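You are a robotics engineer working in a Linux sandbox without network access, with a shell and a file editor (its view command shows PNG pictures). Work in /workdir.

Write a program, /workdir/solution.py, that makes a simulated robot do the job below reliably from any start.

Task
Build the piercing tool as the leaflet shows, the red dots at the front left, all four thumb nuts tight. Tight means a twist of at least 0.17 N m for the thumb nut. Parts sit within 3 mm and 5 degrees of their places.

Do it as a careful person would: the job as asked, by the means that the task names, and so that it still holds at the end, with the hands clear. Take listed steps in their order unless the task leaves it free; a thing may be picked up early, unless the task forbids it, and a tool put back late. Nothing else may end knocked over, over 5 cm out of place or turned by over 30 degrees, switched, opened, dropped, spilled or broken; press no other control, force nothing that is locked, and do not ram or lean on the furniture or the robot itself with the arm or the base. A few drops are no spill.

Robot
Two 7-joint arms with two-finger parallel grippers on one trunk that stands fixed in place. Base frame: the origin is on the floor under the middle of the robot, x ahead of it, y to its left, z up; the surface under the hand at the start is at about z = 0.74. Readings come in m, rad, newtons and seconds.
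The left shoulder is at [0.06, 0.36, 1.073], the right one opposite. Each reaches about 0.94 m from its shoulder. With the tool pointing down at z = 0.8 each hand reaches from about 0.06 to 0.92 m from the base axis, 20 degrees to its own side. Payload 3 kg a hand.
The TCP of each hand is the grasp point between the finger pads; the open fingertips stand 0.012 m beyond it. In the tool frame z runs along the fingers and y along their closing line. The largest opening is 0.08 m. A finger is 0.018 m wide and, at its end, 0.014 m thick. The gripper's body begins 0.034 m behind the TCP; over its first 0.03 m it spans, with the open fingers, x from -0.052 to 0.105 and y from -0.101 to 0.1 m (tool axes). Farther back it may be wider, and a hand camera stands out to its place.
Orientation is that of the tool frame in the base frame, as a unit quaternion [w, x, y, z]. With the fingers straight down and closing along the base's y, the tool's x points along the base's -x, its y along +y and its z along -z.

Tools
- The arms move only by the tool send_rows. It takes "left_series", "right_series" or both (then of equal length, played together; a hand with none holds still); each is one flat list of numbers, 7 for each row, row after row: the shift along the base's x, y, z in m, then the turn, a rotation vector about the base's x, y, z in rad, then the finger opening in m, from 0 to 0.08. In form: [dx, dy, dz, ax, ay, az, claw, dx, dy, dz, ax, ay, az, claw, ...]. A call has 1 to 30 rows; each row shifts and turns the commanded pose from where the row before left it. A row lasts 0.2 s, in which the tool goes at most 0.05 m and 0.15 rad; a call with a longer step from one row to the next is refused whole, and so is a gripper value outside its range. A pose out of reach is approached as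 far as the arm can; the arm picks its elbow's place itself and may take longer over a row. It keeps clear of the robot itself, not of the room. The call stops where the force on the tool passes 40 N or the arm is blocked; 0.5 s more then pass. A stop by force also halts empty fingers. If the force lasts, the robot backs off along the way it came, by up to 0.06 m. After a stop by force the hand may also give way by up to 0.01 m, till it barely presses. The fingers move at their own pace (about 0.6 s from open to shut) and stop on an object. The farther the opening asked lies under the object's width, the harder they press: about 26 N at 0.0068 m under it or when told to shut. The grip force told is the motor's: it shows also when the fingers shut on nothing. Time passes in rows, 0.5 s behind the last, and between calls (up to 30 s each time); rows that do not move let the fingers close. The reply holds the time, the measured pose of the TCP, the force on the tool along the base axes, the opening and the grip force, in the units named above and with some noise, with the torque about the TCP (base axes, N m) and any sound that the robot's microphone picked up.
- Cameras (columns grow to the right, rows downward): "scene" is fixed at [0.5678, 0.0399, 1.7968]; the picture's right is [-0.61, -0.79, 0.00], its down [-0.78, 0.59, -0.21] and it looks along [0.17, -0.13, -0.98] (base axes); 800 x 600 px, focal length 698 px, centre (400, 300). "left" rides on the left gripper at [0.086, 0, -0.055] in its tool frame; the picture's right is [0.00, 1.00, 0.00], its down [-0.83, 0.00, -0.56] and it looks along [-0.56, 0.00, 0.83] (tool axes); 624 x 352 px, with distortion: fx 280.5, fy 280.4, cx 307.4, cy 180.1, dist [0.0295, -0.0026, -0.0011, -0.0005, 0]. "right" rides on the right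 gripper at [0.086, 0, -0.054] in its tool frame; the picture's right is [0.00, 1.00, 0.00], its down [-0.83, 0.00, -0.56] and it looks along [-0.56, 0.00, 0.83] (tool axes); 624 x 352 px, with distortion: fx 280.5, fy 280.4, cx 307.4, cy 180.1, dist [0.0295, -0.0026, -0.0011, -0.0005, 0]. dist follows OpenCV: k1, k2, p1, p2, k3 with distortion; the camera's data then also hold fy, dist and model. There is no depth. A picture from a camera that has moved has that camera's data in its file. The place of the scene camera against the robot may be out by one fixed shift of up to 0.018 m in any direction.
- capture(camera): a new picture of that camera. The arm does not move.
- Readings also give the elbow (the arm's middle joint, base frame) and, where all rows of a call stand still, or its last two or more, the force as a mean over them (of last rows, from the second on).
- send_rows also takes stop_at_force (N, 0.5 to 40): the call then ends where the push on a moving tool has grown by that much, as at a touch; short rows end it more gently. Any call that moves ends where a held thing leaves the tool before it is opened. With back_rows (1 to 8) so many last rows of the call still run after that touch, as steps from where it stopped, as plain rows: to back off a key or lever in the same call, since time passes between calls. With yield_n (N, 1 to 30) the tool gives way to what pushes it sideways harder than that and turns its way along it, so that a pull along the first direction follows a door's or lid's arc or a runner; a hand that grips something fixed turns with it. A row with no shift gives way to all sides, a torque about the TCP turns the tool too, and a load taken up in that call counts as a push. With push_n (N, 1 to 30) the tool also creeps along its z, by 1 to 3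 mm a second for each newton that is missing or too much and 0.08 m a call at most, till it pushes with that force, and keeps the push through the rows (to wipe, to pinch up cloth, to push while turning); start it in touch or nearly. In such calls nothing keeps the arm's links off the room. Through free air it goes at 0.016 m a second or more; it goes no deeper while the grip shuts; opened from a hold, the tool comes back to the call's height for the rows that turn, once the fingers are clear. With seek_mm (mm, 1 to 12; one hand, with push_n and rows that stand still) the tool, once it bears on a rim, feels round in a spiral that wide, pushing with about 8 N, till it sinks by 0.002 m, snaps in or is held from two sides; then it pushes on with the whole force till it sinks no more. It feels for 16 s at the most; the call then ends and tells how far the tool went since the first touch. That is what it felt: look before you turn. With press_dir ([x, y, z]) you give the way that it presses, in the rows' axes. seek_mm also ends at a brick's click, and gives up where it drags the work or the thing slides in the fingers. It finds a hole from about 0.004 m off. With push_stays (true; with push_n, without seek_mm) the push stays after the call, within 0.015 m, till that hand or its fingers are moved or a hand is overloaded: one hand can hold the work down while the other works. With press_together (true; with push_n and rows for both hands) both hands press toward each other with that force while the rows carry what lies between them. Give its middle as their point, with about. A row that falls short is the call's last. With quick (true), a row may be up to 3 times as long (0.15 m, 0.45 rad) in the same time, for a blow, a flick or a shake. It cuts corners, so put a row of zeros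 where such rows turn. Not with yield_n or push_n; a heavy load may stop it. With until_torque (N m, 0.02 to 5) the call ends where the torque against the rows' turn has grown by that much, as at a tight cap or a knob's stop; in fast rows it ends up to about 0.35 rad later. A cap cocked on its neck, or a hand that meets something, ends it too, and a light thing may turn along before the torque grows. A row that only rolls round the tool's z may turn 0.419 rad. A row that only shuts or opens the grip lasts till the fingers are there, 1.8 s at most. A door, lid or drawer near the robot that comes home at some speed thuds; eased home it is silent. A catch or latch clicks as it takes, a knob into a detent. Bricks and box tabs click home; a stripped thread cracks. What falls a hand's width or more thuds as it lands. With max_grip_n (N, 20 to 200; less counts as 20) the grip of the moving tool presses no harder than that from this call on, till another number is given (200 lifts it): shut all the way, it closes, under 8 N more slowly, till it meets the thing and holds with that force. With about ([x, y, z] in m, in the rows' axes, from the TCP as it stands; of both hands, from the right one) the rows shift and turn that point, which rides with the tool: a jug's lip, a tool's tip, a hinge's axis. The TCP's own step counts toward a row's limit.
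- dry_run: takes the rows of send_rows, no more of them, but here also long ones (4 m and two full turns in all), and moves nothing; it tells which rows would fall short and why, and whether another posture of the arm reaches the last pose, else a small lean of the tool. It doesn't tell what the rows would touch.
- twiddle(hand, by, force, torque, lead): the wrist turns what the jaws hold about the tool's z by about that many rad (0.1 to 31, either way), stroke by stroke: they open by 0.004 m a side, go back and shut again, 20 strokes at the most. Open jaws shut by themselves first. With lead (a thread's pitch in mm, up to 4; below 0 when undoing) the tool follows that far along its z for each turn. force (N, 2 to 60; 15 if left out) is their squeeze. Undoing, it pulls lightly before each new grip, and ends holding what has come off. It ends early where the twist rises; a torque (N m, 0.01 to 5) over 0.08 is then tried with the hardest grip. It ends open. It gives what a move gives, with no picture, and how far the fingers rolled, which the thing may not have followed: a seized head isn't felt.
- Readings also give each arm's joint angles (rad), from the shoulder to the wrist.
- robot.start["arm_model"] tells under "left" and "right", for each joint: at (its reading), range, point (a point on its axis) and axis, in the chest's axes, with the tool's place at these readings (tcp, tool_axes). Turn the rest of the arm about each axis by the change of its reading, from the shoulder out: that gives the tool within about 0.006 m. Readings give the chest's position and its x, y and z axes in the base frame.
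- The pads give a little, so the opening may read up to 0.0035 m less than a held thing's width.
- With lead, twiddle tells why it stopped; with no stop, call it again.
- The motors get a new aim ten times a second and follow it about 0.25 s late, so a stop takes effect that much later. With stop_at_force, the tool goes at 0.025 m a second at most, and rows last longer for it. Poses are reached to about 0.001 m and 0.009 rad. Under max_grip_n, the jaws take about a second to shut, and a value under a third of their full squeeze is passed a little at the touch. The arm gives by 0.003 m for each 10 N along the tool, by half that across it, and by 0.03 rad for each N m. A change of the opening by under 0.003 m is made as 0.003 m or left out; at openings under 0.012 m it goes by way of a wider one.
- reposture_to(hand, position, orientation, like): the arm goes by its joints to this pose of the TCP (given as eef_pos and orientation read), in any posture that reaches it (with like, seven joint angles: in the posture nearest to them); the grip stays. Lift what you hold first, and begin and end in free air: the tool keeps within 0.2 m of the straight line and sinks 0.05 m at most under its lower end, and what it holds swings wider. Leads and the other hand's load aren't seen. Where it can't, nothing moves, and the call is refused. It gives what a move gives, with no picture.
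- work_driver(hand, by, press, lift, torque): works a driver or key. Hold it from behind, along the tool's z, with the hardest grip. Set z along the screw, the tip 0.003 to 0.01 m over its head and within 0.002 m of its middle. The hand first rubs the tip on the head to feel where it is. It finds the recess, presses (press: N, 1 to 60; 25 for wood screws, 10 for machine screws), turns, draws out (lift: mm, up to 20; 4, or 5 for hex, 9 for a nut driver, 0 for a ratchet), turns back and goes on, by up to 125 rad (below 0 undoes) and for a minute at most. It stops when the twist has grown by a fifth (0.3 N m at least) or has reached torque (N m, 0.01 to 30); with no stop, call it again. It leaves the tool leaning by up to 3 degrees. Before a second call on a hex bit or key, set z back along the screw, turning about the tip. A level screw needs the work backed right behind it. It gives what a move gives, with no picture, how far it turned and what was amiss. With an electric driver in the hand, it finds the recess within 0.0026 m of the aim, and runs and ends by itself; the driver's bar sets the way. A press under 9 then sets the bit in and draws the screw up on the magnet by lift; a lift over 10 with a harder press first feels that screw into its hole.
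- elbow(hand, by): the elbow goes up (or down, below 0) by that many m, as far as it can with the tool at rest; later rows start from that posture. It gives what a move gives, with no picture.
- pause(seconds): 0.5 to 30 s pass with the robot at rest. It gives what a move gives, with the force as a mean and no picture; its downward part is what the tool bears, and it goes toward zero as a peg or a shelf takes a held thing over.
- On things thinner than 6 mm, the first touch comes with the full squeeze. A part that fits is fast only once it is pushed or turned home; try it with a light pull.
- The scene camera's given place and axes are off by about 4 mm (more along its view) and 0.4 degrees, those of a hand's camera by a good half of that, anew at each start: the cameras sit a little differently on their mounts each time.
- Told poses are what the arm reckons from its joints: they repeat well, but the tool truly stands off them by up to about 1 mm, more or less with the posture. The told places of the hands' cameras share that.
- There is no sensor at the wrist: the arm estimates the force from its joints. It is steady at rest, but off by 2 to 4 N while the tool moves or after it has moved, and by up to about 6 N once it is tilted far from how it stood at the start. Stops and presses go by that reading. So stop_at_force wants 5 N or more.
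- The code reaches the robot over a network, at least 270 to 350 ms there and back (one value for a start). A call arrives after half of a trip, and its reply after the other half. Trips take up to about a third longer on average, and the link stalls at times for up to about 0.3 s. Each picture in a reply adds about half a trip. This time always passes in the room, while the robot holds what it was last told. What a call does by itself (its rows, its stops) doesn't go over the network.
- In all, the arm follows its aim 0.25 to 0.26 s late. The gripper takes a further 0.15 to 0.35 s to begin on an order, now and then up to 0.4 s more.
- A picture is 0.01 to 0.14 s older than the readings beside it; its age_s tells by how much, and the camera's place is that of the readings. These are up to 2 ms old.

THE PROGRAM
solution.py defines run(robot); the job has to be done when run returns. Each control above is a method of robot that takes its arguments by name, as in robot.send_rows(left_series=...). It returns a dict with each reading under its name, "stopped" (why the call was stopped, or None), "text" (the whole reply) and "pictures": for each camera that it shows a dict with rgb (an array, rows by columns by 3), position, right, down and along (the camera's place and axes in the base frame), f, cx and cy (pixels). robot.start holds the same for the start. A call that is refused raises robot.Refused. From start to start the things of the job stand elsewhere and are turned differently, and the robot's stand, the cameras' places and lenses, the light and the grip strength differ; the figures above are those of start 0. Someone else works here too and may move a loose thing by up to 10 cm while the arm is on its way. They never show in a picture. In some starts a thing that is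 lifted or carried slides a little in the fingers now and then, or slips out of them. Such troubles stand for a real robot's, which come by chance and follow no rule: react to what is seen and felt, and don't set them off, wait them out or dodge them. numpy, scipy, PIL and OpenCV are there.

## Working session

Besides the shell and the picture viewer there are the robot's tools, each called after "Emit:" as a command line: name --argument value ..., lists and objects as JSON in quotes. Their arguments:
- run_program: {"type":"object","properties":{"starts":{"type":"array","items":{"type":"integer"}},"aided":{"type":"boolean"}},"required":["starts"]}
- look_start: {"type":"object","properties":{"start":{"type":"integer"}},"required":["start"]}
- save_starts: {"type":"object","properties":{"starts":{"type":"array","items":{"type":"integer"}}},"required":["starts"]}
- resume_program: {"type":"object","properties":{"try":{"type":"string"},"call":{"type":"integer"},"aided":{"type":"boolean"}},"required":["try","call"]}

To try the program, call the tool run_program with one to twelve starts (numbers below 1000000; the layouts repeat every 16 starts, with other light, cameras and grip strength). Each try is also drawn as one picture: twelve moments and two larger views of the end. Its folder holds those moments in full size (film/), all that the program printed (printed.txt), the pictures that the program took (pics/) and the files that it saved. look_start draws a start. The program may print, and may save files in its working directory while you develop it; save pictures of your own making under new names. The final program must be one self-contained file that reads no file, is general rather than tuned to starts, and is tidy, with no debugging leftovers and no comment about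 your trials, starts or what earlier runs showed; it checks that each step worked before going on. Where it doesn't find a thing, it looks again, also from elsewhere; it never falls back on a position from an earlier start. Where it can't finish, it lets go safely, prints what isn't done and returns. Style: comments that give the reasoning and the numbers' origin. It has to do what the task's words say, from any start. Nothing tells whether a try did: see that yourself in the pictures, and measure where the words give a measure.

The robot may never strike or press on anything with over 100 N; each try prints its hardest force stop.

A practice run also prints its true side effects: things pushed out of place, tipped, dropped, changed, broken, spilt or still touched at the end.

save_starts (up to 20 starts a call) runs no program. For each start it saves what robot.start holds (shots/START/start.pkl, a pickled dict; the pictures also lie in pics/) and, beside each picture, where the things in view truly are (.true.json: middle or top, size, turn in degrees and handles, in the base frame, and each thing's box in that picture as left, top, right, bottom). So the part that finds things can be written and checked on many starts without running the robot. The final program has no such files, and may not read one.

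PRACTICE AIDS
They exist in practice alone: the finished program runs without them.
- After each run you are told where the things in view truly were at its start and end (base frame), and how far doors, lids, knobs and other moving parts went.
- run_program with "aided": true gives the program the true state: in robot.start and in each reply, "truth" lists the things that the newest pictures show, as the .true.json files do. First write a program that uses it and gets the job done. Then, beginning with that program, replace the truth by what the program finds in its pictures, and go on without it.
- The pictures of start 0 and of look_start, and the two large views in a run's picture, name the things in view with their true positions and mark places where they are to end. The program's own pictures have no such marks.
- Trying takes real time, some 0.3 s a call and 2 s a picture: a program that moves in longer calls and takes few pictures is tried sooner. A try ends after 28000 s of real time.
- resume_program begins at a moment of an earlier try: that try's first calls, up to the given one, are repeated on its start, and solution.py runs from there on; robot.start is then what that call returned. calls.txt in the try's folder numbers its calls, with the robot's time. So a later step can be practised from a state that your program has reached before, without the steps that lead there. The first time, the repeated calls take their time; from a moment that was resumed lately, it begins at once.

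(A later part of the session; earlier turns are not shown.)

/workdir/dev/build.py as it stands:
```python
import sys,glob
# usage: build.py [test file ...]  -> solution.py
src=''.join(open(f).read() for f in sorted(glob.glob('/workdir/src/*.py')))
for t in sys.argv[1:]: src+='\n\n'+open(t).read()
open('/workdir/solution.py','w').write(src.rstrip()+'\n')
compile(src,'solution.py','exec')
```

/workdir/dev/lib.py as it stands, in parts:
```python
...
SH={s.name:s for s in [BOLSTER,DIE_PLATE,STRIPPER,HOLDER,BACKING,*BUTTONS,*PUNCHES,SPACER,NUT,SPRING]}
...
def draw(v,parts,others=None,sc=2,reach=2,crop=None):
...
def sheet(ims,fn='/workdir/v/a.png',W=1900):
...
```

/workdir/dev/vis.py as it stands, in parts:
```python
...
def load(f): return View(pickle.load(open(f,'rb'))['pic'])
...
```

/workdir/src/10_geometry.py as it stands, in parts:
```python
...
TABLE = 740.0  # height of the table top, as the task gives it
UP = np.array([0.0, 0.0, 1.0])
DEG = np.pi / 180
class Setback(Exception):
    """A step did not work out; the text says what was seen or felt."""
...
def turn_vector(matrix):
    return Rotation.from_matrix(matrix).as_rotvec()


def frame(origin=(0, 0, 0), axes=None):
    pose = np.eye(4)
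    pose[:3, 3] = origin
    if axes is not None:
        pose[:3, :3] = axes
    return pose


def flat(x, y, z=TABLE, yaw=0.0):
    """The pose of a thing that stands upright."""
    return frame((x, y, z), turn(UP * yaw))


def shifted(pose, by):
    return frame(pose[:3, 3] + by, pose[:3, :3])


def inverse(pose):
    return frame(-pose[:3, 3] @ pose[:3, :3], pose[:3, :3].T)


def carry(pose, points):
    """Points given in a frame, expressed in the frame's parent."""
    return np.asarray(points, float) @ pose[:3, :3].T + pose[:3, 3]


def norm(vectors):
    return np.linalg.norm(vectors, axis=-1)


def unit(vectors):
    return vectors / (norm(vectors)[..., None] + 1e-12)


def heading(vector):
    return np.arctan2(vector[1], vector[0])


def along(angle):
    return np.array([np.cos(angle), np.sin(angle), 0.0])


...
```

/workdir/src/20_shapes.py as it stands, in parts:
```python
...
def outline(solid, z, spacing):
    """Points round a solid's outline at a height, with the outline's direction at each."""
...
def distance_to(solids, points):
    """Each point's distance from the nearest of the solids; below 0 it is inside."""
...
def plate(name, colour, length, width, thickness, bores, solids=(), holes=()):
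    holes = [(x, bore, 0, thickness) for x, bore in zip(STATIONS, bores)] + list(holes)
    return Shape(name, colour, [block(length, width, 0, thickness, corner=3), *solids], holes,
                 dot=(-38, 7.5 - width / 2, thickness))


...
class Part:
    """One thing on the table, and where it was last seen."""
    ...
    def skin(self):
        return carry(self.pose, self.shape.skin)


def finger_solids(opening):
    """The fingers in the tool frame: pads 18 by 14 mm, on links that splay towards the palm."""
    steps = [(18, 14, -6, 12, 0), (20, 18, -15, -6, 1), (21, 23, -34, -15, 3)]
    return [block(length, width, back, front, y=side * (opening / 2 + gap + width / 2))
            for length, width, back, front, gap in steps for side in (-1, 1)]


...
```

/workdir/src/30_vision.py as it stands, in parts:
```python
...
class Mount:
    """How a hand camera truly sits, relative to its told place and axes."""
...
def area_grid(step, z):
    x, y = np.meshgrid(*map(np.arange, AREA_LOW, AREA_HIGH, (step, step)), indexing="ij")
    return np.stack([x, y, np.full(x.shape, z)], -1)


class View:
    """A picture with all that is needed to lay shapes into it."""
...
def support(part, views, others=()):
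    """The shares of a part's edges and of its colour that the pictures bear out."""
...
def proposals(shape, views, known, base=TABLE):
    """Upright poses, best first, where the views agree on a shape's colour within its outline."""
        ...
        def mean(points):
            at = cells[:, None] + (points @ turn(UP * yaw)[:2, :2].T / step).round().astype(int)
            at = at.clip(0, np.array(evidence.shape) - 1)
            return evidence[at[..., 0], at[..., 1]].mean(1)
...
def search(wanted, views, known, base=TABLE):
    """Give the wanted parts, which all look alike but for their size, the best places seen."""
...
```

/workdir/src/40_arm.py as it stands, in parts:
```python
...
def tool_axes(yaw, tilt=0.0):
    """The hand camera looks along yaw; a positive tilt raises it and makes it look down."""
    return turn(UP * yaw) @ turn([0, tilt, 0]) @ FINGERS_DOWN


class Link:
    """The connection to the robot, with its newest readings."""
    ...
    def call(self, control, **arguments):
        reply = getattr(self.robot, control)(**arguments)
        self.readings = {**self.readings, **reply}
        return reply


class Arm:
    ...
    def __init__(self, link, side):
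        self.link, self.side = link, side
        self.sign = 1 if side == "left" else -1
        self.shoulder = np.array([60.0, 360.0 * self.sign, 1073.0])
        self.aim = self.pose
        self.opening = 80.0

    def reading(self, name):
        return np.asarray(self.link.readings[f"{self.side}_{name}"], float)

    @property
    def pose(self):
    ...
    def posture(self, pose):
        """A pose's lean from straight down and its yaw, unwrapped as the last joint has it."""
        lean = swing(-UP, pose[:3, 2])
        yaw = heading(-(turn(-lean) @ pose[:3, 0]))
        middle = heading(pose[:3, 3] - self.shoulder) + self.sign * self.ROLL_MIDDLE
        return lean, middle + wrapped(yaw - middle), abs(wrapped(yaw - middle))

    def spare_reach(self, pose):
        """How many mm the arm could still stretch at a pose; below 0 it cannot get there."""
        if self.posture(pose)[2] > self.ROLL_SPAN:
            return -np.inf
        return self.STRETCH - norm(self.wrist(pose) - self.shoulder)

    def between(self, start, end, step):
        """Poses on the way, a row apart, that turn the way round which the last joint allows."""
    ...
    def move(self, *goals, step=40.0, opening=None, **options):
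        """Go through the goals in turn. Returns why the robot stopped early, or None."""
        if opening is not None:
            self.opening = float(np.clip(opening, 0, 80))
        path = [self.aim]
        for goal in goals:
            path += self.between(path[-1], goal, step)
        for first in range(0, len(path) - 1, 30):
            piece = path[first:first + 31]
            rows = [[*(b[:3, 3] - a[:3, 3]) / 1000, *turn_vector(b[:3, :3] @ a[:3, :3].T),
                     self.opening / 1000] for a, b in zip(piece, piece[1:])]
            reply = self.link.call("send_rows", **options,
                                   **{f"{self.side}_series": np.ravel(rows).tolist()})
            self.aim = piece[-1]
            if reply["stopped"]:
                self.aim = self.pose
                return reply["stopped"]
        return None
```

```bash
cd /workdir; python3 - <<'E'
s=open('src/40_arm.py').read()
s=s.replace('''        self.opening = 80.0

''','''        self.opening = 80.0
        self.mount = Mount()
        self.load = None  # the part in the fingers
        self.grip = None  # and its pose in the tool frame

''')
s+='''    def settle(self, goal, within=0.25):
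        """Trim the pose by its readings, since joint friction leaves it up to 1 mm off."""
        for _ in range(4):
            miss = goal[:3, 3] - self.pose[:3, 3]
            if norm(miss[:2]) < within and abs(miss[2]) < 1:
                break
            self.aim = self.pose
            self.move(goal)
        self.aim = goal

    def set_fingers(self, opening):
        self.move(self.aim, opening=opening)

    def look(self):
        picture = self.link.call("capture", camera=self.side)["pictures"][self.side]
        return View(picture, self.mount, self.pose, self.width)


'''
s=s.replace("        return None\n\n\n    def settle","        return None\n\n    def settle")
open('src/40_arm.py','w').write(s)
E
cat > src/50_bench.py <<'E'
# ---------------------------------------------------------------- the bench

def floor_plan(parts):
    """A function that tells how far points lie from the nearest of the parts, seen from above."""
    free = np.ones(np.flip(AREA_HIGH - AREA_LOW).astype(int), np.uint8)
    for part in parts:
        corners = carry(part.pose, np.vstack(part.shape.hulls))[:, :2] - AREA_LOW
        cv2.fillConvexPoly(free, cv2.convexHull(corners.round().astype(np.int32)), 0)
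    distances = cv2.distanceTransform(free, cv2.DIST_L2, 5)

    def distance(points):
        at = (points[..., :2] - AREA_LOW).astype(int).clip(0, np.flip(free.shape) - 1)
        return distances[at[..., 1], at[..., 0]]
    return distance


class Bench:
    """The things on the table and the two arms that move among them."""

    # Camera places (x, y, z) with yaw and tilt in degrees. They show each spot from three sides
    # or more, and their spread of yaws lays bare how the camera sits on the hand.
    LOOKOUTS = {
        "right": [(600, -110, 1030, 0, 10), (700, 40, 1010, -70, 10), (760, -260, 1010, -80, 10),
                  (600, -430, 1030, 0, 10), (760, -580, 1020, 80, 10), (760, -390, 1010, 90, 10),
                  (880, -200, 1040, 175, 22)],
        "left": [(600, 170, 1030, 0, 10), (590, -30, 1030, 0, 10), (720, -60, 1010, 65, 10),
                 (760, 300, 1010, -95, 10), (880, 150, 1040, -185, 22)],
    }
    CAMERA = np.array([86.0, 0.0, -55.0])  # in the tool frame

    def __init__(self, robot):
        link = Link(robot)
        self.left, self.right = Arm(link, "left"), Arm(link, "right")
        self.parts = []

    def clearance(self, arm, pose, opening, ignore=()):
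        """The least gap in mm between the arm at a pose, with its load, and anything else."""
        wrist = arm.wrist(pose)
        cloud = np.vstack([np.zeros((1, 3))] + [
            part.skin for part in self.parts
            if part is not arm.load and part not in ignore
            and norm(part.middle - pose[:3, 3]) < part.shape.radius + 260])
        # Nothing stands above 875 mm, so only a low wrist and forearm (55 mm in radius) count.
        gaps = [50.0]
        if wrist[2] < 875 + 55 + 20:
            forearm = unit(arm.shoulder - wrist)
            nearest = wrist + ((cloud - wrist) @ forearm).clip(0)[:, None] * forearm
            gaps.append(norm(cloud - nearest).min() - 55)
        local = carry(inverse(pose), cloud)
        for solids in (finger_solids(opening), HAND_BODY):
            solids = np.array(solids)
            low, high = (solids[:, :3] - solids[:, 3:6]).min(0), (solids[:, :3] + solids[:, 3:6]).max(0)
            near = local[((local > low - 15) & (local < high + 15)).all(1)]
            gaps.append(distance_to(solids, near).min(initial=15))
        return min(gaps)

    def load_clearance(self, arm, pose):
        if not arm.load:
            return 50.0
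        at = pose @ arm.grip
        gaps = [carry(at, np.vstack(arm.load.shape.hulls))[:, 2].min() - TABLE]
        for part in self.parts:
            if part is not arm.load and norm(part.middle - at[:3, 3]) < part.shape.radius + 130:
                local = carry(inverse(at), part.skin)
                gaps.append(distance_to(arm.load.shape.solids, local).min())
        return min(gaps)

    def park(self, arm):
        """Draw an arm back behind the table's edge, out of the other's way and light."""
        rest = frame((400, 450 * arm.sign, 1050), tool_axes(0))
        if norm(arm.aim[:3, 3] - rest[:3, 3]) > 20:
            arm.move(shifted(arm.aim, UP * max(0, 950 - arm.aim[2, 3])), rest, step=48)

    def travel(self, arm, goal, opening=None):
        """Go up, across at the least height that leaves 12 mm to everything, and down."""
        self.park(self.right if arm is self.left else self.left)
        width = max(arm.width, opening or 0)
        for level in np.arange(max(arm.aim[2, 3], goal[2, 3]), 1100, 10):
            start, end = (shifted(pose, UP * (level - pose[2, 3])) for pose in (arm.aim, goal))
            if all(self.load_clearance(arm, pose) > 12 and self.clearance(arm, pose, width) > 12
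                   for pose in [end, start] + arm.between(start, end, 15)):
                break
        # Separate calls keep the corners sharp.
        stopped = level - arm.aim[2, 3] > 2 and arm.move(start, step=25)
        stopped = stopped or arm.move(end, opening=opening, step=25 if arm.load else 45)
        if not stopped and norm(arm.pose[:3, 3] - end[:3, 3]) > 4:
            arm.aim = arm.pose
            stopped = arm.move(end)
        stopped = stopped or level - goal[2, 3] > 0 and arm.move(goal, step=12)
        if stopped or norm(arm.pose[:3, 3] - goal[:3, 3]) > 5:
            arm.aim = arm.pose
            raise Setback(f"the {arm.side} arm did not get to its goal ({stopped})")

    def look_round(self, arms):
        views = []
        for arm in arms:
            for x, y, z, yaw, tilt in self.LOOKOUTS[arm.side]:
                axes = tool_axes(yaw * DEG, tilt * DEG)
                self.travel(arm, frame((x, y, z) - axes @ self.CAMERA, axes), opening=80)
                views.append(arm.look())
        return views

    def survey(self):
        views = self.look_round([self.right, self.left])
        mounts = [self.left.mount, self.right.mount]
        bolster = Part(BOLSTER, next(proposals(BOLSTER, views, [])))
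        fit([bolster], views, mounts=mounts, reaches=(12, 9, 6, 4, 3, 2))
        self.parts = [bolster]
        for group in [[HOLDER], [STAND], [STRIPPER], [DIE_PLATE], [BACKING], [SPRING] * 2,
                      [NUT] * 4, BUTTONS, [SPACER] * 2, PUNCHES]:
            self.parts += search([Part(shape) for shape in group], views, self.parts,
                                 TABLE + 6 * (group is PUNCHES))
        fit(self.parts, views, mounts=mounts, reaches=(3, 2, 1.5, 1.5))

    def find(self, shape):
        return next(part for part in self.parts if part.shape is shape)


E
cat > src/60_handling.py <<'E'
# ---------------------------------------------------------------- handling

def grip_axes_over(point, yaw, tilt):
    """The tool pose whose lowest fingertip corner is level with a point, the TCP above it."""
    drop = 12 * np.cos(tilt) + 9 * abs(np.sin(tilt))
    return frame(point + UP * drop, tool_axes(yaw, tilt))


# How far above a part's underside the fingertips end. What lies lower has to stay free to go
# into its hole; on a nut and a spring, the palm has to stay above the pillars (112 mm).
TIP_HEIGHT = {DIE_PLATE: 2.5, STRIPPER: 2, HOLDER: 2.5, BACKING: 6, SPACER: 2.5, NUT: 8.3,
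              SPRING: 49, **dict.fromkeys(BUTTONS, 15.3), **dict.fromkeys(PUNCHES, 47.3)}
SLACK = 10.0  # how much wider than a part the fingers open beside it


class Handler(Bench):
    """Taking parts up and putting them down."""

    def best_hold(self, arm, part, pose, tilt, offset, yaws):
        """The best of the yaws for holding a part that is at a pose, as (merit, tool pose)."""
        shape = part.shape
        point = carry(pose, (offset, 0, TIP_HEIGHT[shape]))
        best = -np.inf, None
        for yaw in yaws:
            tool = grip_axes_over(point, yaw, tilt)
            spare = min(arm.spare_reach(tool), arm.spare_reach(shifted(tool, 60 * UP)))
            ease = min(spare, 30) / 15 - arm.posture(tool)[2] / 3
            if spare > 7 and ease + 8 > best[0]:
                gap = self.clearance(arm, tool, shape.width + SLACK, ignore=[part])
                if gap > 0.7 and ease + min(gap, 8) > best[0]:
                    best = ease + min(gap, 8), tool
        return best

    def plan(self, arm, part, goal):
        """Tool poses for taking a part and for putting it at a goal; None if there are none."""
        shape, plans = part.shape, []
        tilts = [0] if shape is NUT else [0, 12, 20, 28, 35] if shape.round else [0, 8, 14, 20]
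        for tilt in np.array(tilts) * DEG:
            for offset, end in [(0, 0)] if shape.round else itertools.product((0, 6, 12), (0, np.pi)):
                cost = 8 * tilt + 0.15 * offset
                if plans and max(plan[0] for plan in plans) > 20 - cost:
                    continue
                holds = []
                for pose in (part.pose, goal):
                    yaws = np.arange(0, 360, 10) * DEG if shape.round else [heading(pose[:3, 0]) + end]
                    holds.append(self.best_hold(arm, part, pose, tilt, offset * np.cos(end), yaws))
                    if holds[-1][1] is None:
                        break
                else:
                    plans.append((holds[0][0] + holds[1][0] - cost, holds[0][1], holds[1][1]))
        return max(plans, key=lambda plan: plan[0])[1:] if plans else None

    def relocate(self, part, view, reaches=(8, 5, 3, 2, 1.5)):
        """Correct a part's pose from a close view; False if it is not about there any more."""
        trial = Part(part.shape, part.pose)
        others = [other for other in self.parts if other is not part]
        fit([trial], [view], others, reaches=reaches)
        edges, paint = support(trial, [view], others)
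        if edges < 0.4:
            return False
        part.pose = trial.pose
        return True

    def take(self, arm, part, tool):
        shape = part.shape
        self.travel(arm, shifted(tool, UP * 30), opening=80)
        before = part.pose
        if not self.relocate(part, arm.look()):
            raise Setback(f"the {part.name} is not where it was")
        tool = part.pose @ inverse(before) @ tool
        if shape.round:
            tool = frame(tool[:3, 3], before[:3, :3] @ part.pose[:3, :3].T @ tool[:3, :3])
        arm.move(shifted(tool, UP * 20), opening=shape.width + SLACK)
        if arm.move(tool, step=4, stop_at_force=10):
            raise Setback(f"the fingers met something on the way to the {part.name}")
        arm.settle(tool, within=0.7)
        arm.set_fingers(0)
        if abs(arm.width - shape.width) > 1.6:
            raise Setback(f"the fingers closed to {arm.width:.1f} mm on the {part.name}")
        grip = inverse(arm.pose) @ part.pose
        centring = carry(grip, UP * TIP_HEIGHT[shape])[1]
        arm.load, arm.grip = part, shifted(grip, (0, -centring, 0))
        arm.move(shifted(arm.aim, UP * 15), step=5)

    def put_down(self, arm, tool):
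        part = arm.load
        self.travel(arm, shifted(tool, UP * 10))
        arm.move(shifted(tool, -UP * 1.5), step=2, stop_at_force=6)
        pose = arm.pose @ arm.grip
        part.pose = flat(*pose[:2, 3], TABLE, heading(pose[:3, 0]))
        self.release(arm)

    def release(self, arm):
        arm.set_fingers(arm.load.shape.width + SLACK)
        arm.load = None
        arm.move(shifted(arm.aim, UP * 25), step=8)


E
cat > dev/t_common.py <<'E'
import pickle, time
np.set_printoptions(precision=2,suppress=True,linewidth=200)
LOG=[]
def dev_hooks(job):
    link=job.left.link
    look=Arm.look; call=Link.call
    state=dict(n=0)
    def call2(self,control,**a):
        r=call(self,control,**a); state['n']+=1; state['last']=r
        return r
    Link.call=call2
    def look2(self):
        v=look(self); r=state['last']
        pickle.dump(dict(n=state['n'],side=self.side,pic=r['pictures'][self.side],truth=r.get('truth'),tool=self.pose,width=self.width,
            mount=self.mount.error.copy(),parts=[(p.name,p.pose) for p in job.parts],load=job.parts.index(self.load) if self.load else None,grip=self.grip),open('look_%04d.pkl'%state['n'],'wb'))
        return v
    Arm.look=look2
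    return state
E
cat > dev/t_ins.py <<'E'
def run(robot):
    job=Handler(robot); st=dev_hooks(job); t=time.time()
    job.survey(); print('survey',len(job.parts),st['n'],time.time()-t)
    B=job.find(BOLSTER); print(B.middle,heading(B.pose[:3,0])/DEG)
    R=job.right
    # settle test
    rng=np.random.default_rng(0)
    for k in range(6):
        g=frame((700+rng.normal()*20,-100+rng.normal()*30,900),tool_axes(rng.uniform(-1.2,1.2)))
        job.travel(R,shifted(g,UP*20)); R.move(g,step=10); e=[R.pose[:3,3]-g[:3,3]]
        for i in range(4):
            R.aim=R.pose; R.move(g); e.append(R.pose[:3,3]-g[:3,3])
        R.aim=g
        for i in range(3):
            g=shifted(g,-UP*4); R.move(g,step=1); e.append(R.pose[:3,3]-g[:3,3])
        print(*[np.round(x,1) for x in e],np.round(turn_vector(R.pose[:3,:3]@g[:3,:3].T)*1000))
    for k in range(6):
        g=frame((700+rng.normal()*20,-100+rng.normal()*30,920),tool_axes(rng.uniform(-1.2,1.2)))
        job.travel(R,shifted(g,UP*20)); R.move(g,step=10); e=[R.pose[:3,3]-g[:3,3]]
        for i in range(6):
            g=shifted(g,-UP*4); R.aim=R.pose; R.move(g,step=1); e.append(R.pose[:3,3]-g[:3,3])
        print(*[np.round(x,1) for x in e],np.round(turn_vector(R.pose[:3,:3]@g[:3,:3].T)*1000))
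    n=[p for p in job.parts if p.shape is NUT][0]; t=time.time()
    goal=flat(620,-240); pl=job.plan(R,n,goal); print(time.time()-t,pl)
    job.take(R,n,pl[0]); R.look(); print(R.width,R.grip); job.put_down(R,pl[1]); print(n.middle); job.relocate(n,R.look()); print(n.middle,st['n'])
E
python3 dev/build.py dev/t_common.py dev/t_ins.py
```

```text
(no output)
```

Emit:
run_program --starts '[4]'

```text
start 4: the program ran to its end; ended at 291 s after 166 calls; force stops 0; side effects: none; picture: runs/011_start4/film.png
truly, at the start (base frame, m): bolster middle [0.752, -0.096, 0.796], turned -93.0 degrees; die plate middle [0.865, -0.299, 0.747], turned -74.0 degrees; small die button middle [0.66, 0.177, 0.751], turned -114.0 degrees; small punch middle [0.851, 0.026, 0.773], turned -84.0 degrees; medium die button middle [0.78, 0.077, 0.751], turned -112.0 degrees; medium punch middle [0.856, -0.024, 0.773], turned -84.0 degrees; large die button middle [0.849, 0.152, 0.751], turned -101.0 degrees; large punch middle [0.845, 0.076, 0.773], turned -84.0 degrees; spacer middle [0.583, -0.036, 0.746], turned -125.0 degrees; spacer middle [0.608, 0.103, 0.746], turned -89.0 degrees; stripper plate middle [0.782, -0.32, 0.745], turned -98.0 degrees; die spring middle [0.615, 0.17, 0.77], turned -78.0 degrees; die spring middle [0.731, 0.185, 0.77], turned -67.0 degrees; punch holder middle [0.822, -0.51, 0.761], turned 28.0 degrees; backing plate middle [0.686, -0.342, 0.75], turned -105.0 degrees; thumb nut middle [0.668, 0.03, 0.747], turned -123.0 degrees
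truly, at the end (base frame, m): bolster middle [0.752, -0.096, 0.796], turned -93.0 degrees; die plate middle [0.865, -0.299, 0.747], turned -74.0 degrees; small die button middle [0.66, 0.177, 0.751], turned -114.0 degrees; small punch middle [0.851, 0.026, 0.773], turned -84.0 degrees; medium die button middle [0.78, 0.077, 0.751], turned -112.0 degrees; medium punch middle [0.856, -0.024, 0.773], turned -84.0 degrees; large die button middle [0.849, 0.152, 0.751], turned -101.0 degrees; large punch middle [0.845, 0.076, 0.773], turned -84.0 degrees; spacer middle [0.583, -0.036, 0.746], turned -125.0 degrees; spacer middle [0.608, 0.103, 0.746], turned -89.0 degrees; stripper plate middle [0.782, -0.32, 0.745], turned -98.0 degrees; die spring middle [0.615, 0.17, 0.77], turned -78.0 degrees; die spring middle [0.731, 0.185, 0.77], turned -67.0 degrees; punch holder middle [0.822, -0.51, 0.761], turned 28.0 degrees; backing plate middle [0.686, -0.342, 0.75], turned -105.0 degrees; thumb nut middle [0.668, 0.03, 0.747], turned -123.0 degrees
survey 20 35 53.53785991668701
[751.37 -96.12 795.5 ] -93.21305312917664
[1.9 1.4 0.1] [ 0.3 -0.6  0.4] [-0.   0.8  0.3] [ 0.4 -0.4  0.2] [-0.   0.9 -0.8] [-0.5  0.5  0. ] [-0.4  0.6 -0.5] [-0.4  0.4 -0.4] [0. 0. 3.]
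[-0.1  0.7 -1.2] [-0.2 -0.1  0.6] [-0.3 -0.1  0.7] [ 0.9  0.2 -0.4] [-0.1 -0.3 -0.2] [-0.3 -0.2  0.4] [-0.3 -0.3 -0.4] [-0.2  0.3  0.2] [-3. -6. -5.]
[ 0.1 -0.  -0.4] [-0.9 -0.1  0.2] [ 0.4  0.3 -0.1] [ 0.1  0.4 -0.4] [-0.4 -0.9  0.6] [-0.4 -0.7  0.7] [-0.3 -0.7  0.7] [-0.2 -0.7  0.3] [ 6. -4. -1.]
[-0.1 -0.6  0.7] [0.8 0.5 0. ] [-0.4  0.2 -0.5] [-0.5 -0.3  0.8] [ 0.8 -0.3 -0.2] [ 0.7 -0.3  0.2] [ 0.8 -0.4 -0.4] [ 0.8 -0.2 -0.2] [5. 4. 2.]
[ 0.6  0.6 -0.5] [ 0.5 -0.1  0.5] [-0.7 -0.3  0. ] [ 0.2  0.2 -0.2] [-0.2 -0.7 -0.3] [ 0.  -0.2  0. ] [ 0.2 -0.4 -0.2] [ 0.3 -0.3 -0.5] [ 1. -2. -4.]
[ 0.2 -0.1 -0.8] [0.6 0.2 0.7] [-0.8  0.   0.6] [ 0.3 -0.2 -0.3] [ 0.1 -0.2 -0.3] [ 0.5 -0.1 -0.2] [ 0.3  0.1 -0.4] [-0.1 -0.1 -0.1] [ 4. -6. -7.]
[0.5 0.6 0.3] [-0.1  0.5 -1.3] [-0.6 -0.3  0.1] [-0.   0.2  0.5] [ 0.1 -0.1  0. ] [ 0.1  0.  -0.1] [-0.2 -0.2 -0.1] [ 0. -7.  8.]
[-0.  -0.  -0.3] [-0.  -0.4  0.2] [-0.1 -0.3  0.2] [0.3 0.4 0.3] [ 0.2  0.6 -0.6] [-0.4 -0.5  0.7] [-0.2 -0.2 -0.1] [ 1. -4.  3.]
[-0.1  0.7 -0.1] [ 0.1 -0.4 -0.1] [ 0.2 -0.1 -0.2] [-0.2  0.4 -0.3] [ 0.  -0.2  0.3] [-0.1 -0.1 -0.5] [ 0.3 -0.5  0.4] [ 1. -4.  0.]
[-0.2 -1.  -0.4] [-0.2  0.5  0.4] [-0.3 -0.2  0. ] [ 0.8 -0.3  0.1] [-0.6  1.1 -0.1] [ 0.  -1.1  0.2] [-0.2  0.3  0.5] [-4. -3. -1.]
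[-0.6 -0.4  0.3] [ 0.1 -0.2 -0.3] [-0.1  0.7  0. ] [0.2 0.1 0.2] [ 0.7 -0.  -0.5] [-0.5  0.4  0.5] [-0.1 -0.2  0.1] [ 2.  8. -4.]
[ 0.1 -0.2  0.3] [-0.2 -0.3 -1. ] [0.6 0.3 0.5] [-0.3  0.1 -0.7] [ 0.6 -0.2  0.8] [-0.6 -0.7 -0.6] [ 1.2  0.5 -0.3] [ 5. -3.  8.]
0.04259061813354492 (array([[  -0.87,   -0.5 ,    0.  ,  660.59],
       [  -0.5 ,    0.87,    0.  , -141.26],
       [   0.  ,    0.  ,   -1.  ,  760.3 ],
       [   0.  ,    0.  ,    0.  ,    1.  ]]), array([[  -0.64,   -0.77,    0.  ,  620.  ],
       [  -0.77,    0.64,    0.  , -240.  ],
       [   0.  ,    0.  ,   -1.  ,  760.3 ],
       [   0.  ,    0.  ,    0.  ,    1.  ]]))
23.7 [[-0.96 -0.27 -0.   -0.14]
 [-0.27  0.96  0.   -0.02]
 [-0.    0.   -1.   20.8 ]
 [ 0.    0.    0.    1.  ]]
[ 619.93 -240.34  747.5 ]
[ 619.9  -240.19  747.5 ] 166
```

```bash
cd /workdir; cat > src/70_arranging.py <<'E'
# ---------------------------------------------------------------- bringing things within reach

def pillar_feet(pose):
    return carry(pose, [(x, 0, 0) for x in PILLARS])


def ghosts(shape, poses):
    return [Part(shape, pose) for pose in poses]


def slide(pose, by):
    """The poses that a thing passes when it is pulled straight along the table."""
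    return [shifted(pose, by * share) for share in np.linspace(0, 1, int(norm(by) / 10) + 2)]


def walk(pose, site):
    """The poses that the bolster passes when first its left pillar is pulled to the site's,
    the other one trailing, and then its right pillar."""
    feet, poses = pillar_feet(pose), [pose]
    for lead, goal in enumerate(pillar_feet(site)):
        for foot in np.linspace(feet[lead], goal, 10):
            feet[1 - lead] = foot + unit(feet[1 - lead] - foot) * (PILLARS[1] - PILLARS[0])
            feet[lead] = foot
            poses.append(flat(*feet.mean(0), heading(feet[1] - feet[0])))
    return poses


class Arranger(Handler):
    """The bolster starts beyond the left hand's reach, and the die plate and the punches beyond
    the reach of an upright hand. They are drawn nearer, after their way has been cleared."""

    ROOM = 22.0  # kept free round the way of a thing that is pulled: a finger and a margin

    def __init__(self, robot):
        super().__init__(robot)
        self.reserved = []

    def arms_for(self, part):
        """The arms, the one on the side of the part's kind first."""
        on_left = part.shape.round and part.shape is not NUT
        return [self.left, self.right] if on_left else [self.right, self.left]

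    def in_the_way(self, area, but):
        distance = floor_plan(area)
        return [part for part in self.parts if part is not but and part.shape not in PUNCHES
                and distance(part.skin[::3]).min() < self.ROOM]

    def free_spots(self, part, keep_off):
        """Places within easy reach and with room for the fingers all round, nearest first."""
        arm = self.arms_for(part)[0]
        to_parts = floor_plan([other for other in self.parts if other is not part])
        to_area = floor_plan(self.reserved + keep_off)
        spots = area_grid(10, TABLE).reshape(-1, 3)
        # An upright hand reaches 800 mm from its shoulder; the table begins at x = 540.
        spots = spots[(norm((spots - arm.shoulder)[:, :2]) < 765) & (np.abs(spots[:, 1] + 120) < 470)]
        rim = outline(part.shape.solids[0], 0, 8)[0]
        options = []
        for spin in [0] if part.shape.round else np.arange(-90, 91, 30) * DEG:
            yaw = heading(part.pose[:3, 0]) + spin
            points = spots[:, None] + carry(flat(0, 0, 0, yaw), rim)
            room = np.minimum(to_parts(points), to_area(points) - 4).min(1)
            cost = norm(spots - part.middle) + 60 * abs(spin) + 8 * (36 - room).clip(0)
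            good = (room > self.ROOM + 2) & (points[..., 0].min(1) > 575)
            options += [(c, spot, yaw) for c, spot in zip(cost[good], spots[good])]
        options.sort(key=lambda option: option[0])
        return (flat(*spot, yaw) for _, spot, yaw in options[:60:4])

    def set_aside(self, part, keep_off=()):
        for spot in self.free_spots(part, list(keep_off)):
            for arm in self.arms_for(part):
                plan = self.plan(arm, part, spot)
                if plan:
                    self.take(arm, part, plan[0])
                    return self.put_down(arm, plan[1])
        raise Setback(f"the {part.name} cannot be set aside")

    def clear(self, area, but):
        for part in sorted(self.in_the_way(area, but), key=lambda part: -part.shape.height):
            self.set_aside(part, area)

    def stand_pull(self):
        """How far to draw the stand for its punches to be taken with a modest tilt."""
        stand = self.find(STAND)
        way = (self.left.shoulder - stand.middle) * (1, 1, 0)
        farthest = max(norm((part.middle - self.left.shoulder)[:2])
                       for part in self.parts if part.shape in PUNCHES)
        return unit(way) * min(farthest - 850, 38) if farthest > 858 else np.zeros(3)

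    def choose_site(self):
        """A place for the bolster where both hands get over both studs, with little in the way."""
        bolster, stand = self.find(BOLSTER), self.find(STAND)
        to_stand = floor_plan(ghosts(STAND, slide(stand.pose, self.stand_pull())))
        options = []
        for x, y in itertools.product(range(660, 741, 10), range(-40, 41, 10)):
            site = flat(x, y, TABLE, -np.pi / 2)
            studs = carry(site, [(x, 0, 50) for x in STUDS])
            if all(arm.spare_reach(frame(stud, tool_axes(0))) > 18
                   for arm in (self.left, self.right) for stud in studs):
                blocking = self.in_the_way(ghosts(BOLSTER, walk(bolster.pose, site)), bolster)
                crowding = max(0, 45 - to_stand(Part(BOLSTER, site).skin).min())
                cost = sum(1 if part.shape.round else 3 for part in blocking) + crowding / 10
                options.append((cost + norm(site[:3, 3] - bolster.pose[:3, 3]) / 200, site))
        return min(options, key=lambda option: option[0])[1]

    def pull_pillar(self, index, by):
        """Grip a pillar so that a pad pushes it, and pull it along the table."""
        bolster = self.find(BOLSTER)
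        # With the fingertips 72 mm up the palm clears the pillar, and the bolster does not tip.
        point = pillar_feet(bolster.pose)[index] + 72 * UP
        options = []
        for arm, tilt, side, askew in itertools.product(
                (self.right, self.left), (0, 10, 20, 28, 35), (-90, 90), range(-45, 46, 15)):
            tool = grip_axes_over(point, heading(by) + (side + askew) * DEG, tilt * DEG)
            if min(arm.spare_reach(shifted(tool, step)) for step in (0, by, 50 * UP)) > 7:
                cost = tilt / 20 + (askew / 20) ** 2 + (norm(arm.aim[:3, 3] - point) > 300) / 2
                options.append((cost, arm, tool))
        for _, arm, tool in sorted(options, key=lambda option: option[0]):
            if all(self.clearance(arm, shifted(tool, step), 36, ignore) > 3
                   for step, ignore in [(0, []), (by / 2, [bolster]), (by, [bolster])]):
                break
        else:
            raise Setback("no hand can grip the bolster's pillar")
        self.travel(arm, shifted(tool, 45 * UP), opening=80)
        if not self.relocate(bolster, arm.look()):
            raise Setback("the bolster is not where it was")
        tool = shifted(tool, pillar_feet(bolster.pose)[index] + 72 * UP - point)
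        if arm.move(tool, step=5, opening=36, stop_at_force=10):
            raise Setback("the fingers met something on the way to the pillar")
        arm.set_fingers(0)
        arm.move(shifted(tool, by), step=5)
        arm.aim = arm.pose
        moved = arm.pose[:3, 3] - tool[:3, 3]
        print('pull',arm.side,index,by,moved,arm.width,arm.force)
        arm.set_fingers(36)
        arm.move(shifted(arm.aim, 45 * UP), step=10)
        arm.set_fingers(80)
        feet = pillar_feet(bolster.pose)
        for foot in np.linspace(feet[index], feet[index] + moved * (1, 1, 0), 10):
            feet[1 - index] = foot + unit(feet[1 - index] - foot) * (PILLARS[1] - PILLARS[0])
            feet[index] = foot
        bolster.pose = guess = flat(*feet.mean(0), heading(feet[1] - feet[0]))
        ok=self.relocate(bolster, arm.look(), reaches=(16, 12, 8, 5, 3, 2, 1.5))
        print(ok,pillar_feet(bolster.pose)-pillar_feet(guess))

    def bring_bolster(self):
        bolster, site = self.find(BOLSTER), self.choose_site()
        print('site',site[:3,3])
        self.reserved = ghosts(BOLSTER, [site]) + ghosts(STAND, slide(self.find(STAND).pose, self.stand_pull()))
        self.clear(ghosts(BOLSTER, walk(bolster.pose, site)), bolster)
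        for _ in range(10):
            misses = pillar_feet(site) - pillar_feet(bolster.pose)
            if norm(misses).max() < 8:
                return
            index = 0 if norm(misses[0]) > 6 else 1
            self.pull_pillar(index, misses[index] / np.ceil(norm(misses[index]) / 70))
        raise Setback("the bolster does not get to its site")

    def bring_plate(self, plate):
        """Draw a plate that is too far off to be gripped by pressing the fingertips on it."""
        arm = self.right
        out = (plate.middle - arm.shoulder) * (1, 1, 0)
        options = []
        for bearing in np.arange(-6, 7) * DEG:
            by = 772 * along(heading(out) + bearing) - out
            blocking = self.in_the_way(ghosts(plate.shape, slide(plate.pose, by)), plate)
            fixed = sum(part.shape in (BOLSTER, STAND) for part in blocking)
            options.append((100 * fixed + len(blocking) + norm(by) / 60, by))
        by = min(options, key=lambda option: option[0])[1]
        self.clear(ghosts(plate.shape, slide(plate.pose, by)), plate)
        point = carry(plate.pose, UP * plate.shape.top)
        for tilt in (10, 20, 28, 35, 40):
            tool = grip_axes_over(point, heading(out) + np.pi, tilt * DEG)
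            tool = shifted(tool, point - carry(tool, (-9, 0, 12)))
            if arm.spare_reach(shifted(tool, -3 * UP)) > 5:
                break
        print('plate',by,tilt,arm.spare_reach(tool),[self.clearance(arm,shifted(tool,b),0,[plate]) for b in (0,by)])
        self.travel(arm, shifted(tool, 30 * UP), opening=0)
        self.relocate(plate, arm.look())
        arm.move(shifted(tool, 5 * UP), step=8)
        print(arm.move(shifted(tool, -5 * UP), step=1, stop_at_force=6),arm.pose[:3,3]-tool[:3,3],arm.force)
        start = shifted(tool, UP * (arm.pose[2, 3] - tool[2, 3] - 2))
        arm.move(start);print(arm.force)
        print(arm.move(shifted(start, by), step=3),arm.force)
        arm.move(shifted(arm.aim, 35 * UP), step=8, opening=80)
        plate.pose = guess = shifted(plate.pose, by)
        print(self.relocate(plate, arm.look(), reaches=(16, 12, 8, 5, 3, 2, 1.5)),plate.pose[:3,3]-guess[:3,3],turn_vector(plate.pose[:3,:3]@guess[:3,:3].T)/DEG)


E
cat > dev/t_ins.py <<'E'
def run(robot):
    job=Arranger(robot); st=dev_hooks(job); t=time.time()
    job.survey(); print('survey',len(job.parts),st['n'],time.time()-t)
    job.bring_bolster(); print(st['n'],time.time()-t)
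    job.bring_plate(job.find(DIE_PLATE)); print(st['n'],time.time()-t)
    job.park(job.right)
    pickle.dump(([(p.name,p.pose) for p in job.parts],job.left.mount.error,job.right.mount.error),open('state.pkl','wb')); print(st['n'])
E
python3 dev/build.py dev/t_common.py dev/t_ins.py
```

```text
(no output)
```

Emit:
run_program --starts '[0,2]'

```text
start 0: the program crashed; ended at 337 s after 200 calls; force stops 0; side effects: none; picture: runs/012_start0/film.png
truly, at the start (base frame, m): bolster middle [0.793, -0.109, 0.796], turned -82.0 degrees; die plate middle [0.901, -0.27, 0.747], turned -92.0 degrees; small die button middle [0.678, 0.186, 0.751], turned -86.0 degrees; small punch middle [0.881, 0.172, 0.773], turned -118.0 degrees; medium die button middle [0.754, 0.067, 0.751], turned -124.0 degrees; medium punch middle [0.857, 0.128, 0.773], turned -118.0 degrees; large die button middle [0.782, 0.107, 0.751], turned -69.0 degrees; large punch middle [0.904, 0.216, 0.773], turned -118.0 degrees; spacer middle [0.608, -0.054, 0.746], turned -90.0 degrees; spacer middle [0.679, 0.127, 0.746], turned -55.0 degrees; stripper plate middle [0.75, -0.371, 0.745], turned -88.0 degrees; die spring middle [0.624, 0.12, 0.77], turned -118.0 degrees; die spring middle [0.719, 0.175, 0.77], turned -81.0 degrees; punch holder middle [0.767, -0.509, 0.761], turned -16.0 degrees; backing plate middle [0.654, -0.356, 0.75], turned -126.0 degrees; thumb nut middle [0.703, -0.031, 0.747], turned -60.0 degrees
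truly, at the end (base frame, m): bolster middle [0.746, -0.041, 0.796], turned -65.0 degrees; die plate middle [0.901, -0.27, 0.747], turned -92.0 degrees; small die button middle [0.678, 0.186, 0.751], turned -86.0 degrees; small punch middle [0.881, 0.172, 0.773], turned -118.0 degrees; medium die button middle [0.79, 0.16, 0.751], turned -104.0 degrees; medium punch middle [0.857, 0.128, 0.773], turned -118.0 degrees; large die button middle [0.782, 0.107, 0.751], turned -69.0 degrees; large punch middle [0.904, 0.216, 0.773], turned -118.0 degrees; spacer middle [0.608, -0.054, 0.746], turned -90.0 degrees; spacer middle [0.679, 0.127, 0.746], turned -55.0 degrees; stripper plate middle [0.75, -0.371, 0.745], turned -88.0 degrees; die spring middle [0.624, 0.12, 0.77], turned -118.0 degrees; die spring middle [0.719, 0.175, 0.77], turned -81.0 degrees; punch holder middle [0.767, -0.509, 0.761], turned -16.0 degrees; backing plate middle [0.654, -0.356, 0.75], turned -126.0 degrees; thumb nut middle [0.6, 0.011, 0.747], turned -20.0 degrees
survey 20 35 51.83140683174133
site [700. -40. 740.]
pull right 0 [-40.22  35.23  -0.  ] [-32.66  21.06  -3.68] 16.0 [ 13.2 -16.4  -2.4]
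True [[ 1.14  2.82 -0.  ]
 [ 1.16  2.83  0.  ]]
pull right 0 [-48.74  46.68  -0.  ] [-41.8   32.43  -4.3 ] 16.0 [ 13.  -18.9  -0.5]
True [[-2.35  1.77  0.  ]
 [ 3.26  4.34  0.  ]]
pull right 0 [-5.05 12.13 -0.  ] [-0.3  -0.41  0.2 ] 16.0 [  3.6 -21.8   2.1]
True [[ 0.38  0.34 -0.  ]
 [-0.09  0.12  0.  ]]
pull right 0 [-5.38 11.76 -0.  ] [0.15 0.38 0.2 ] 16.0 [  3.9 -21.7   3.3]
True [[-0.19  0.1  -0.  ]
 [ 0.16  0.27  0.  ]]
pull right 0 [-5.21 11.4  -0.  ] [-0.38 -0.09  0.7 ] 16.0 [  3.9 -21.5   3.1]
True [[ 0.52  0.22 -0.  ]
 [ 0.22  0.08  0.  ]]
pull right 0 [-5.12 11.38 -0.  ] [-0.43 -0.25 -0.1 ] 16.0 [  1.  -21.1   4.7]
True [[ 0.19  0.2  -0.  ]
 [-0.09  0.07  0.  ]]
pull right 0 [-4.79 11.2  -0.  ] [ 0.31  0.13 -0.2 ] 16.0 [  2.1 -22.5   4.7]
True [[-0.45 -0.03 -0.  ]
 [-0.06  0.16  0.  ]]
pull right 0 [-4.65 10.93 -0.  ] [0.06 0.1  0.3 ] 16.0 [  1.  -20.4   3.6]
True [[ 0.04 -0.16 -0.  ]
 [ 0.07 -0.14  0.  ]]
pull right 0 [-4.64 11.06 -0.  ] [-0.41  0.15  0.1 ] 16.0 [ -1.5 -20.    2.7]
True [[ 0.37 -0.   -0.  ]
 [ 0.07 -0.14  0.  ]]
pull right 0 [-4.57 10.8  -0.  ] [ 0.38  0.04 -0.2 ] 16.0 [  3.9 -19.1   2.8]
True [[-0.58 -0.21 -0.  ]
 [-0.17 -0.02  0.  ]]
Traceback (most recent call last):
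  File "solution.py", line 1064, in run
    job.bring_bolster(); print(st['n'],time.time()-t)
    ~~~~~~~~~~~~~~~~~^^
  File "solution.py", line 1006, in bring_bolster
    raise Setback("the bolster does not get to its site")
<run_path>.Setback: the bolster does not get to its site

start 2: the program crashed; ended at 400 s after 223 calls; force stops 0; side effects: none; picture: runs/012_start2/film.png
truly, at the start (base frame, m): bolster middle [0.817, -0.107, 0.796], turned -118.0 degrees; die plate middle [0.928, -0.324, 0.747], turned -108.0 degrees; small die button middle [0.761, 0.147, 0.751], turned -97.0 degrees; small punch middle [0.841, 0.18, 0.773], turned -97.0 degrees; medium die button middle [0.76, 0.068, 0.751], turned -56.0 degrees; medium punch middle [0.835, 0.131, 0.773], turned -97.0 degrees; large die button middle [0.821, 0.045, 0.751], turned -79.0 degrees; large punch middle [0.848, 0.23, 0.773], turned -97.0 degrees; spacer middle [0.687, 0.046, 0.746], turned -63.0 degrees; spacer middle [0.664, 0.111, 0.746], turned -79.0 degrees; stripper plate middle [0.824, -0.322, 0.745], turned -111.0 degrees; die spring middle [0.674, 0.184, 0.77], turned -75.0 degrees; die spring middle [0.771, 0.243, 0.77], turned -88.0 degrees; punch holder middle [0.766, -0.498, 0.761], turned 12.0 degrees; backing plate middle [0.693, -0.358, 0.75], turned -81.0 degrees; thumb nut middle [0.637, -0.012, 0.747], turned -121.0 degrees
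truly, at the end (base frame, m): bolster middle [0.727, -0.043, 0.796], turned -74.0 degrees; die plate middle [0.928, -0.324, 0.747], turned -108.0 degrees; small die button middle [0.761, 0.147, 0.751], turned -97.0 degrees; small punch middle [0.841, 0.18, 0.773], turned -97.0 degrees; medium die button middle [0.711, 0.14, 0.751], turned -36.0 degrees; medium punch middle [0.835, 0.131, 0.773], turned -97.0 degrees; large die button middle [0.73, 0.201, 0.751], turned 31.0 degrees; large punch middle [0.848, 0.23, 0.773], turned -97.0 degrees; spacer middle [0.601, 0.049, 0.746], turned -63.0 degrees; spacer middle [0.664, 0.111, 0.746], turned -79.0 degrees; stripper plate middle [0.824, -0.322, 0.745], turned -111.0 degrees; die spring middle [0.674, 0.184, 0.77], turned -75.0 degrees; die spring middle [0.771, 0.243, 0.77], turned -88.0 degrees; punch holder middle [0.766, -0.498, 0.761], turned 12.0 degrees; backing plate middle [0.693, -0.358, 0.75], turned -81.0 degrees; thumb nut middle [0.6, -0.011, 0.747], turned -121.0 degrees
survey 19 35 52.80371165275574
site [700. -40. 740.]
pull right 0 [-54.56  26.21  -0.  ] [-49.86  23.01  -1.22] 15.8 [11.  -2.2 -1. ]
True [[ 3.47  1.83  0.  ]
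 [-6.61  4.28  0.  ]]
pull right 0 [-59.14  27.18  -0.  ] [-53.15  19.58  -0.25] 15.8 [ 12.5 -14.5  -1.5]
True [[ 2.39  1.75  0.  ]
 [-5.36  1.76  0.  ]]
pull left 0 [-33.79  16.73  -0.  ] [-31.63  12.43   1.1 ] 15.7 [ 14.8 -14.2  -1.1]
True [[-2.44 -0.14 -0.  ]
 [-2.33 -0.13  0.  ]]
pull left 0 [-32.66  21.34  -0.  ] [-31.06  14.88  -0.6 ] 16.0 [ 12.7 -15.7  -2.2]
True [[-0.09 -0.4   0.  ]
 [ 0.   -0.37 -0.  ]]
pull left 0 [-1.71  7.1  -0.  ] [0.28 0.54 0.1 ] 16.0 [ 12.5 -16.9   0.4]
True [[-0.61 -0.53 -0.  ]
 [-0.12 -0.4   0.  ]]
pull left 0 [-1.49  7.33 -0.  ] [-0.06  0.36  0.6 ] 16.0 [  8.9 -18.   -0.6]
True [[ 0.17 -0.11 -0.  ]
 [ 0.27 -0.08  0.  ]]
pull left 0 [-1.57  7.21 -0.  ] [-0.85  0.    0.1 ] 16.0 [ 10.7 -17.4   1.3]
True [[ 0.77 -0.18 -0.  ]
 [-0.06 -0.41  0.  ]]
pull left 0 [-1.77  7.28 -0.  ] [0.29 0.25 0.2 ] 16.0 [ 12.9 -16.3  -0.9]
True [[-1.19 -0.08 -0.  ]
 [-0.37  0.14 -0.  ]]
pull left 0 [-0.91  6.78 -0.  ] [ 0.03  0.44 -0.1 ] 15.8 [ 11.4 -19.8   0.7]
True [[-0.3   0.02 -0.  ]
 [-0.17  0.05  0.  ]]
pull left 0 [-0.8   6.48 -0.  ] [-0.52  0.22 -0.  ] 15.8 [  7.  -15.3  -1.3]
True [[ 0.51 -0.08 -0.  ]
 [ 0.06 -0.2   0.  ]]
Traceback (most recent call last):
  File "solution.py", line 1064, in run
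    job.bring_bolster(); print(st['n'],time.time()-t)
    ~~~~~~~~~~~~~~~~~^^
  File "solution.py", line 1006, in bring_bolster
    raise Setback("the bolster does not get to its site")
<run_path>.Setback: the bolster does not get to its site
```

```bash
cd /workdir; wc -l src/*.py solution.py; cat >> dev/lib.py <<'E'
SH['punch stand']=STAND
def load_looks(run,lo=0,hi=10**9,fresh=False):
    M={'left':Mount(),'right':Mount()}; V=[]
    for f in sorted(glob.glob(f'/workdir/runs/{run}/look_*.pkl')):
        d=pickle.load(open(f,'rb'))
        if not lo<=d['n']<=hi: continue
        if not fresh: M[d['side']].error=d['mount']
        v=View(d['pic'],M[d['side']],d['tool'],d['width']); v.d=d; v.n=d['n']
        v.parts=[Part(SH[n],T) for n,T in d['parts']]
        if d['load'] is not None: v.parts[d['load']].pose=d['tool']@d['grip']
        V.append(v)
    return V,M
E
cat > dev/s5.py <<'E'
exec(open('/workdir/dev/lib.py').read())
V,M=load_looks('012_start2',36,70)
print([p.name for p in V[0].parts])
V2,M=load_looks('012_start2',0,35,True)
for v in V: M[v.d['side']].error=v.d['mount']
P=V[0].parts
for sh in (BACKING,NUT,PUNCHES[1],BUTTONS[1],SPACER):
  known=[p for p in P if p.shape.colour!=sh.colour or p.shape.round!=sh.round]
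  for pose in itertools.islice(proposals(sh,V2,known,TABLE+6*(sh in PUNCHES)),5 if sh.round else 2):
    p=Part(sh,pose); fit([p],V2,known); print(sh.name,p.middle,np.array(support(p,V2,known)))
E
python3 dev/s5.py
```

```text
    77 src/10_geometry.py
   183 src/20_shapes.py
   252 src/30_vision.py
   122 src/40_arm.py
   118 src/50_bench.py
    98 src/60_handling.py
   188 src/70_arranging.py
  1067 solution.py
  2105 total
['bolster', 'punch holder', 'punch stand', 'stripper plate', 'die plate', 'backing plate', 'die spring', 'die spring', 'thumb nut', 'thumb nut', 'thumb nut', 'thumb nut', 'small die button', 'medium die button', 'large die button', 'spacer', 'spacer', 'medium punch', 'small punch']
backing plate [ 693.71 -357.87  749.5 ] [0.62 0.84]
backing plate [ 688.47 -324.79  749.5 ] [0.24 0.64]
thumb nut [637.46 -11.99 747.5 ] [0.67 0.95]
thumb nut [661.83 -86.12 747.5 ] [0.78 0.83]
thumb nut [ 653.37 -149.53  747.5 ] [0.84 0.8 ]
thumb nut [771.05 240.76 747.5 ] [0.46 0.98]
thumb nut [670.53 184.44 747.5 ] [0.48 0.97]
medium punch [846.63 230.31 773.5 ] [0.37 0.99]
medium punch [834.95 130.79 773.5 ] [0.64 0.99]
medium punch [842.27 180.67 773.5 ] [0.45 0.88]
medium punch [ 675.62 -674.13  773.5 ] [0.08 0.82]
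medium punch [ 946.59 -262.02  773.5 ] [0.13 0.96]
medium die button [762.59 145.82 751.  ] [0.46 0.68]
medium die button [760.2   68.06 751.  ] [0.73 0.85]
medium die button [821.54  44.62 751.  ] [0.43 0.84]
medium die button [544.08 -17.97 751.  ] [0.12 0.59]
medium die button [ 551.79 -446.52  751.  ] [0.06 0.35]
spacer [664.58 110.4  746.  ] [0.76 0.85]
spacer [687.26  46.3  746.  ] [0.72 0.82]
spacer [ 990.69 -306.03  746.  ] [0.24 0.95]
spacer [990.2   31.52 746.  ] [0.17 0.91]
spacer [988.78  96.49 746.  ] [0.32 0.95]
```

```bash
cd /workdir; cat > dev/s5.py <<'E'
exec(open('/workdir/dev/lib.py').read())
V,M=load_looks('012_start2',36,70)
V2,M=load_looks('012_start2',0,35,True)
for v in V: M[v.d['side']].error=v.d['mount']
P=V[0].parts
p=Part(PUNCHES[2],flat(848,230,746)); fit([p],V2,P); print(p.middle,support(p,V2,P))
P=P+[p]
sheet([draw(v,[q for q in P if q.shape in PUNCHES],P,sc=8,crop=12) for v in V2[7:]])
E
python3 dev/s5.py
```

```text
[847.3  230.03 773.5 ] (np.float64(0.6264150943396226), np.float64(0.9871794871794872))
```

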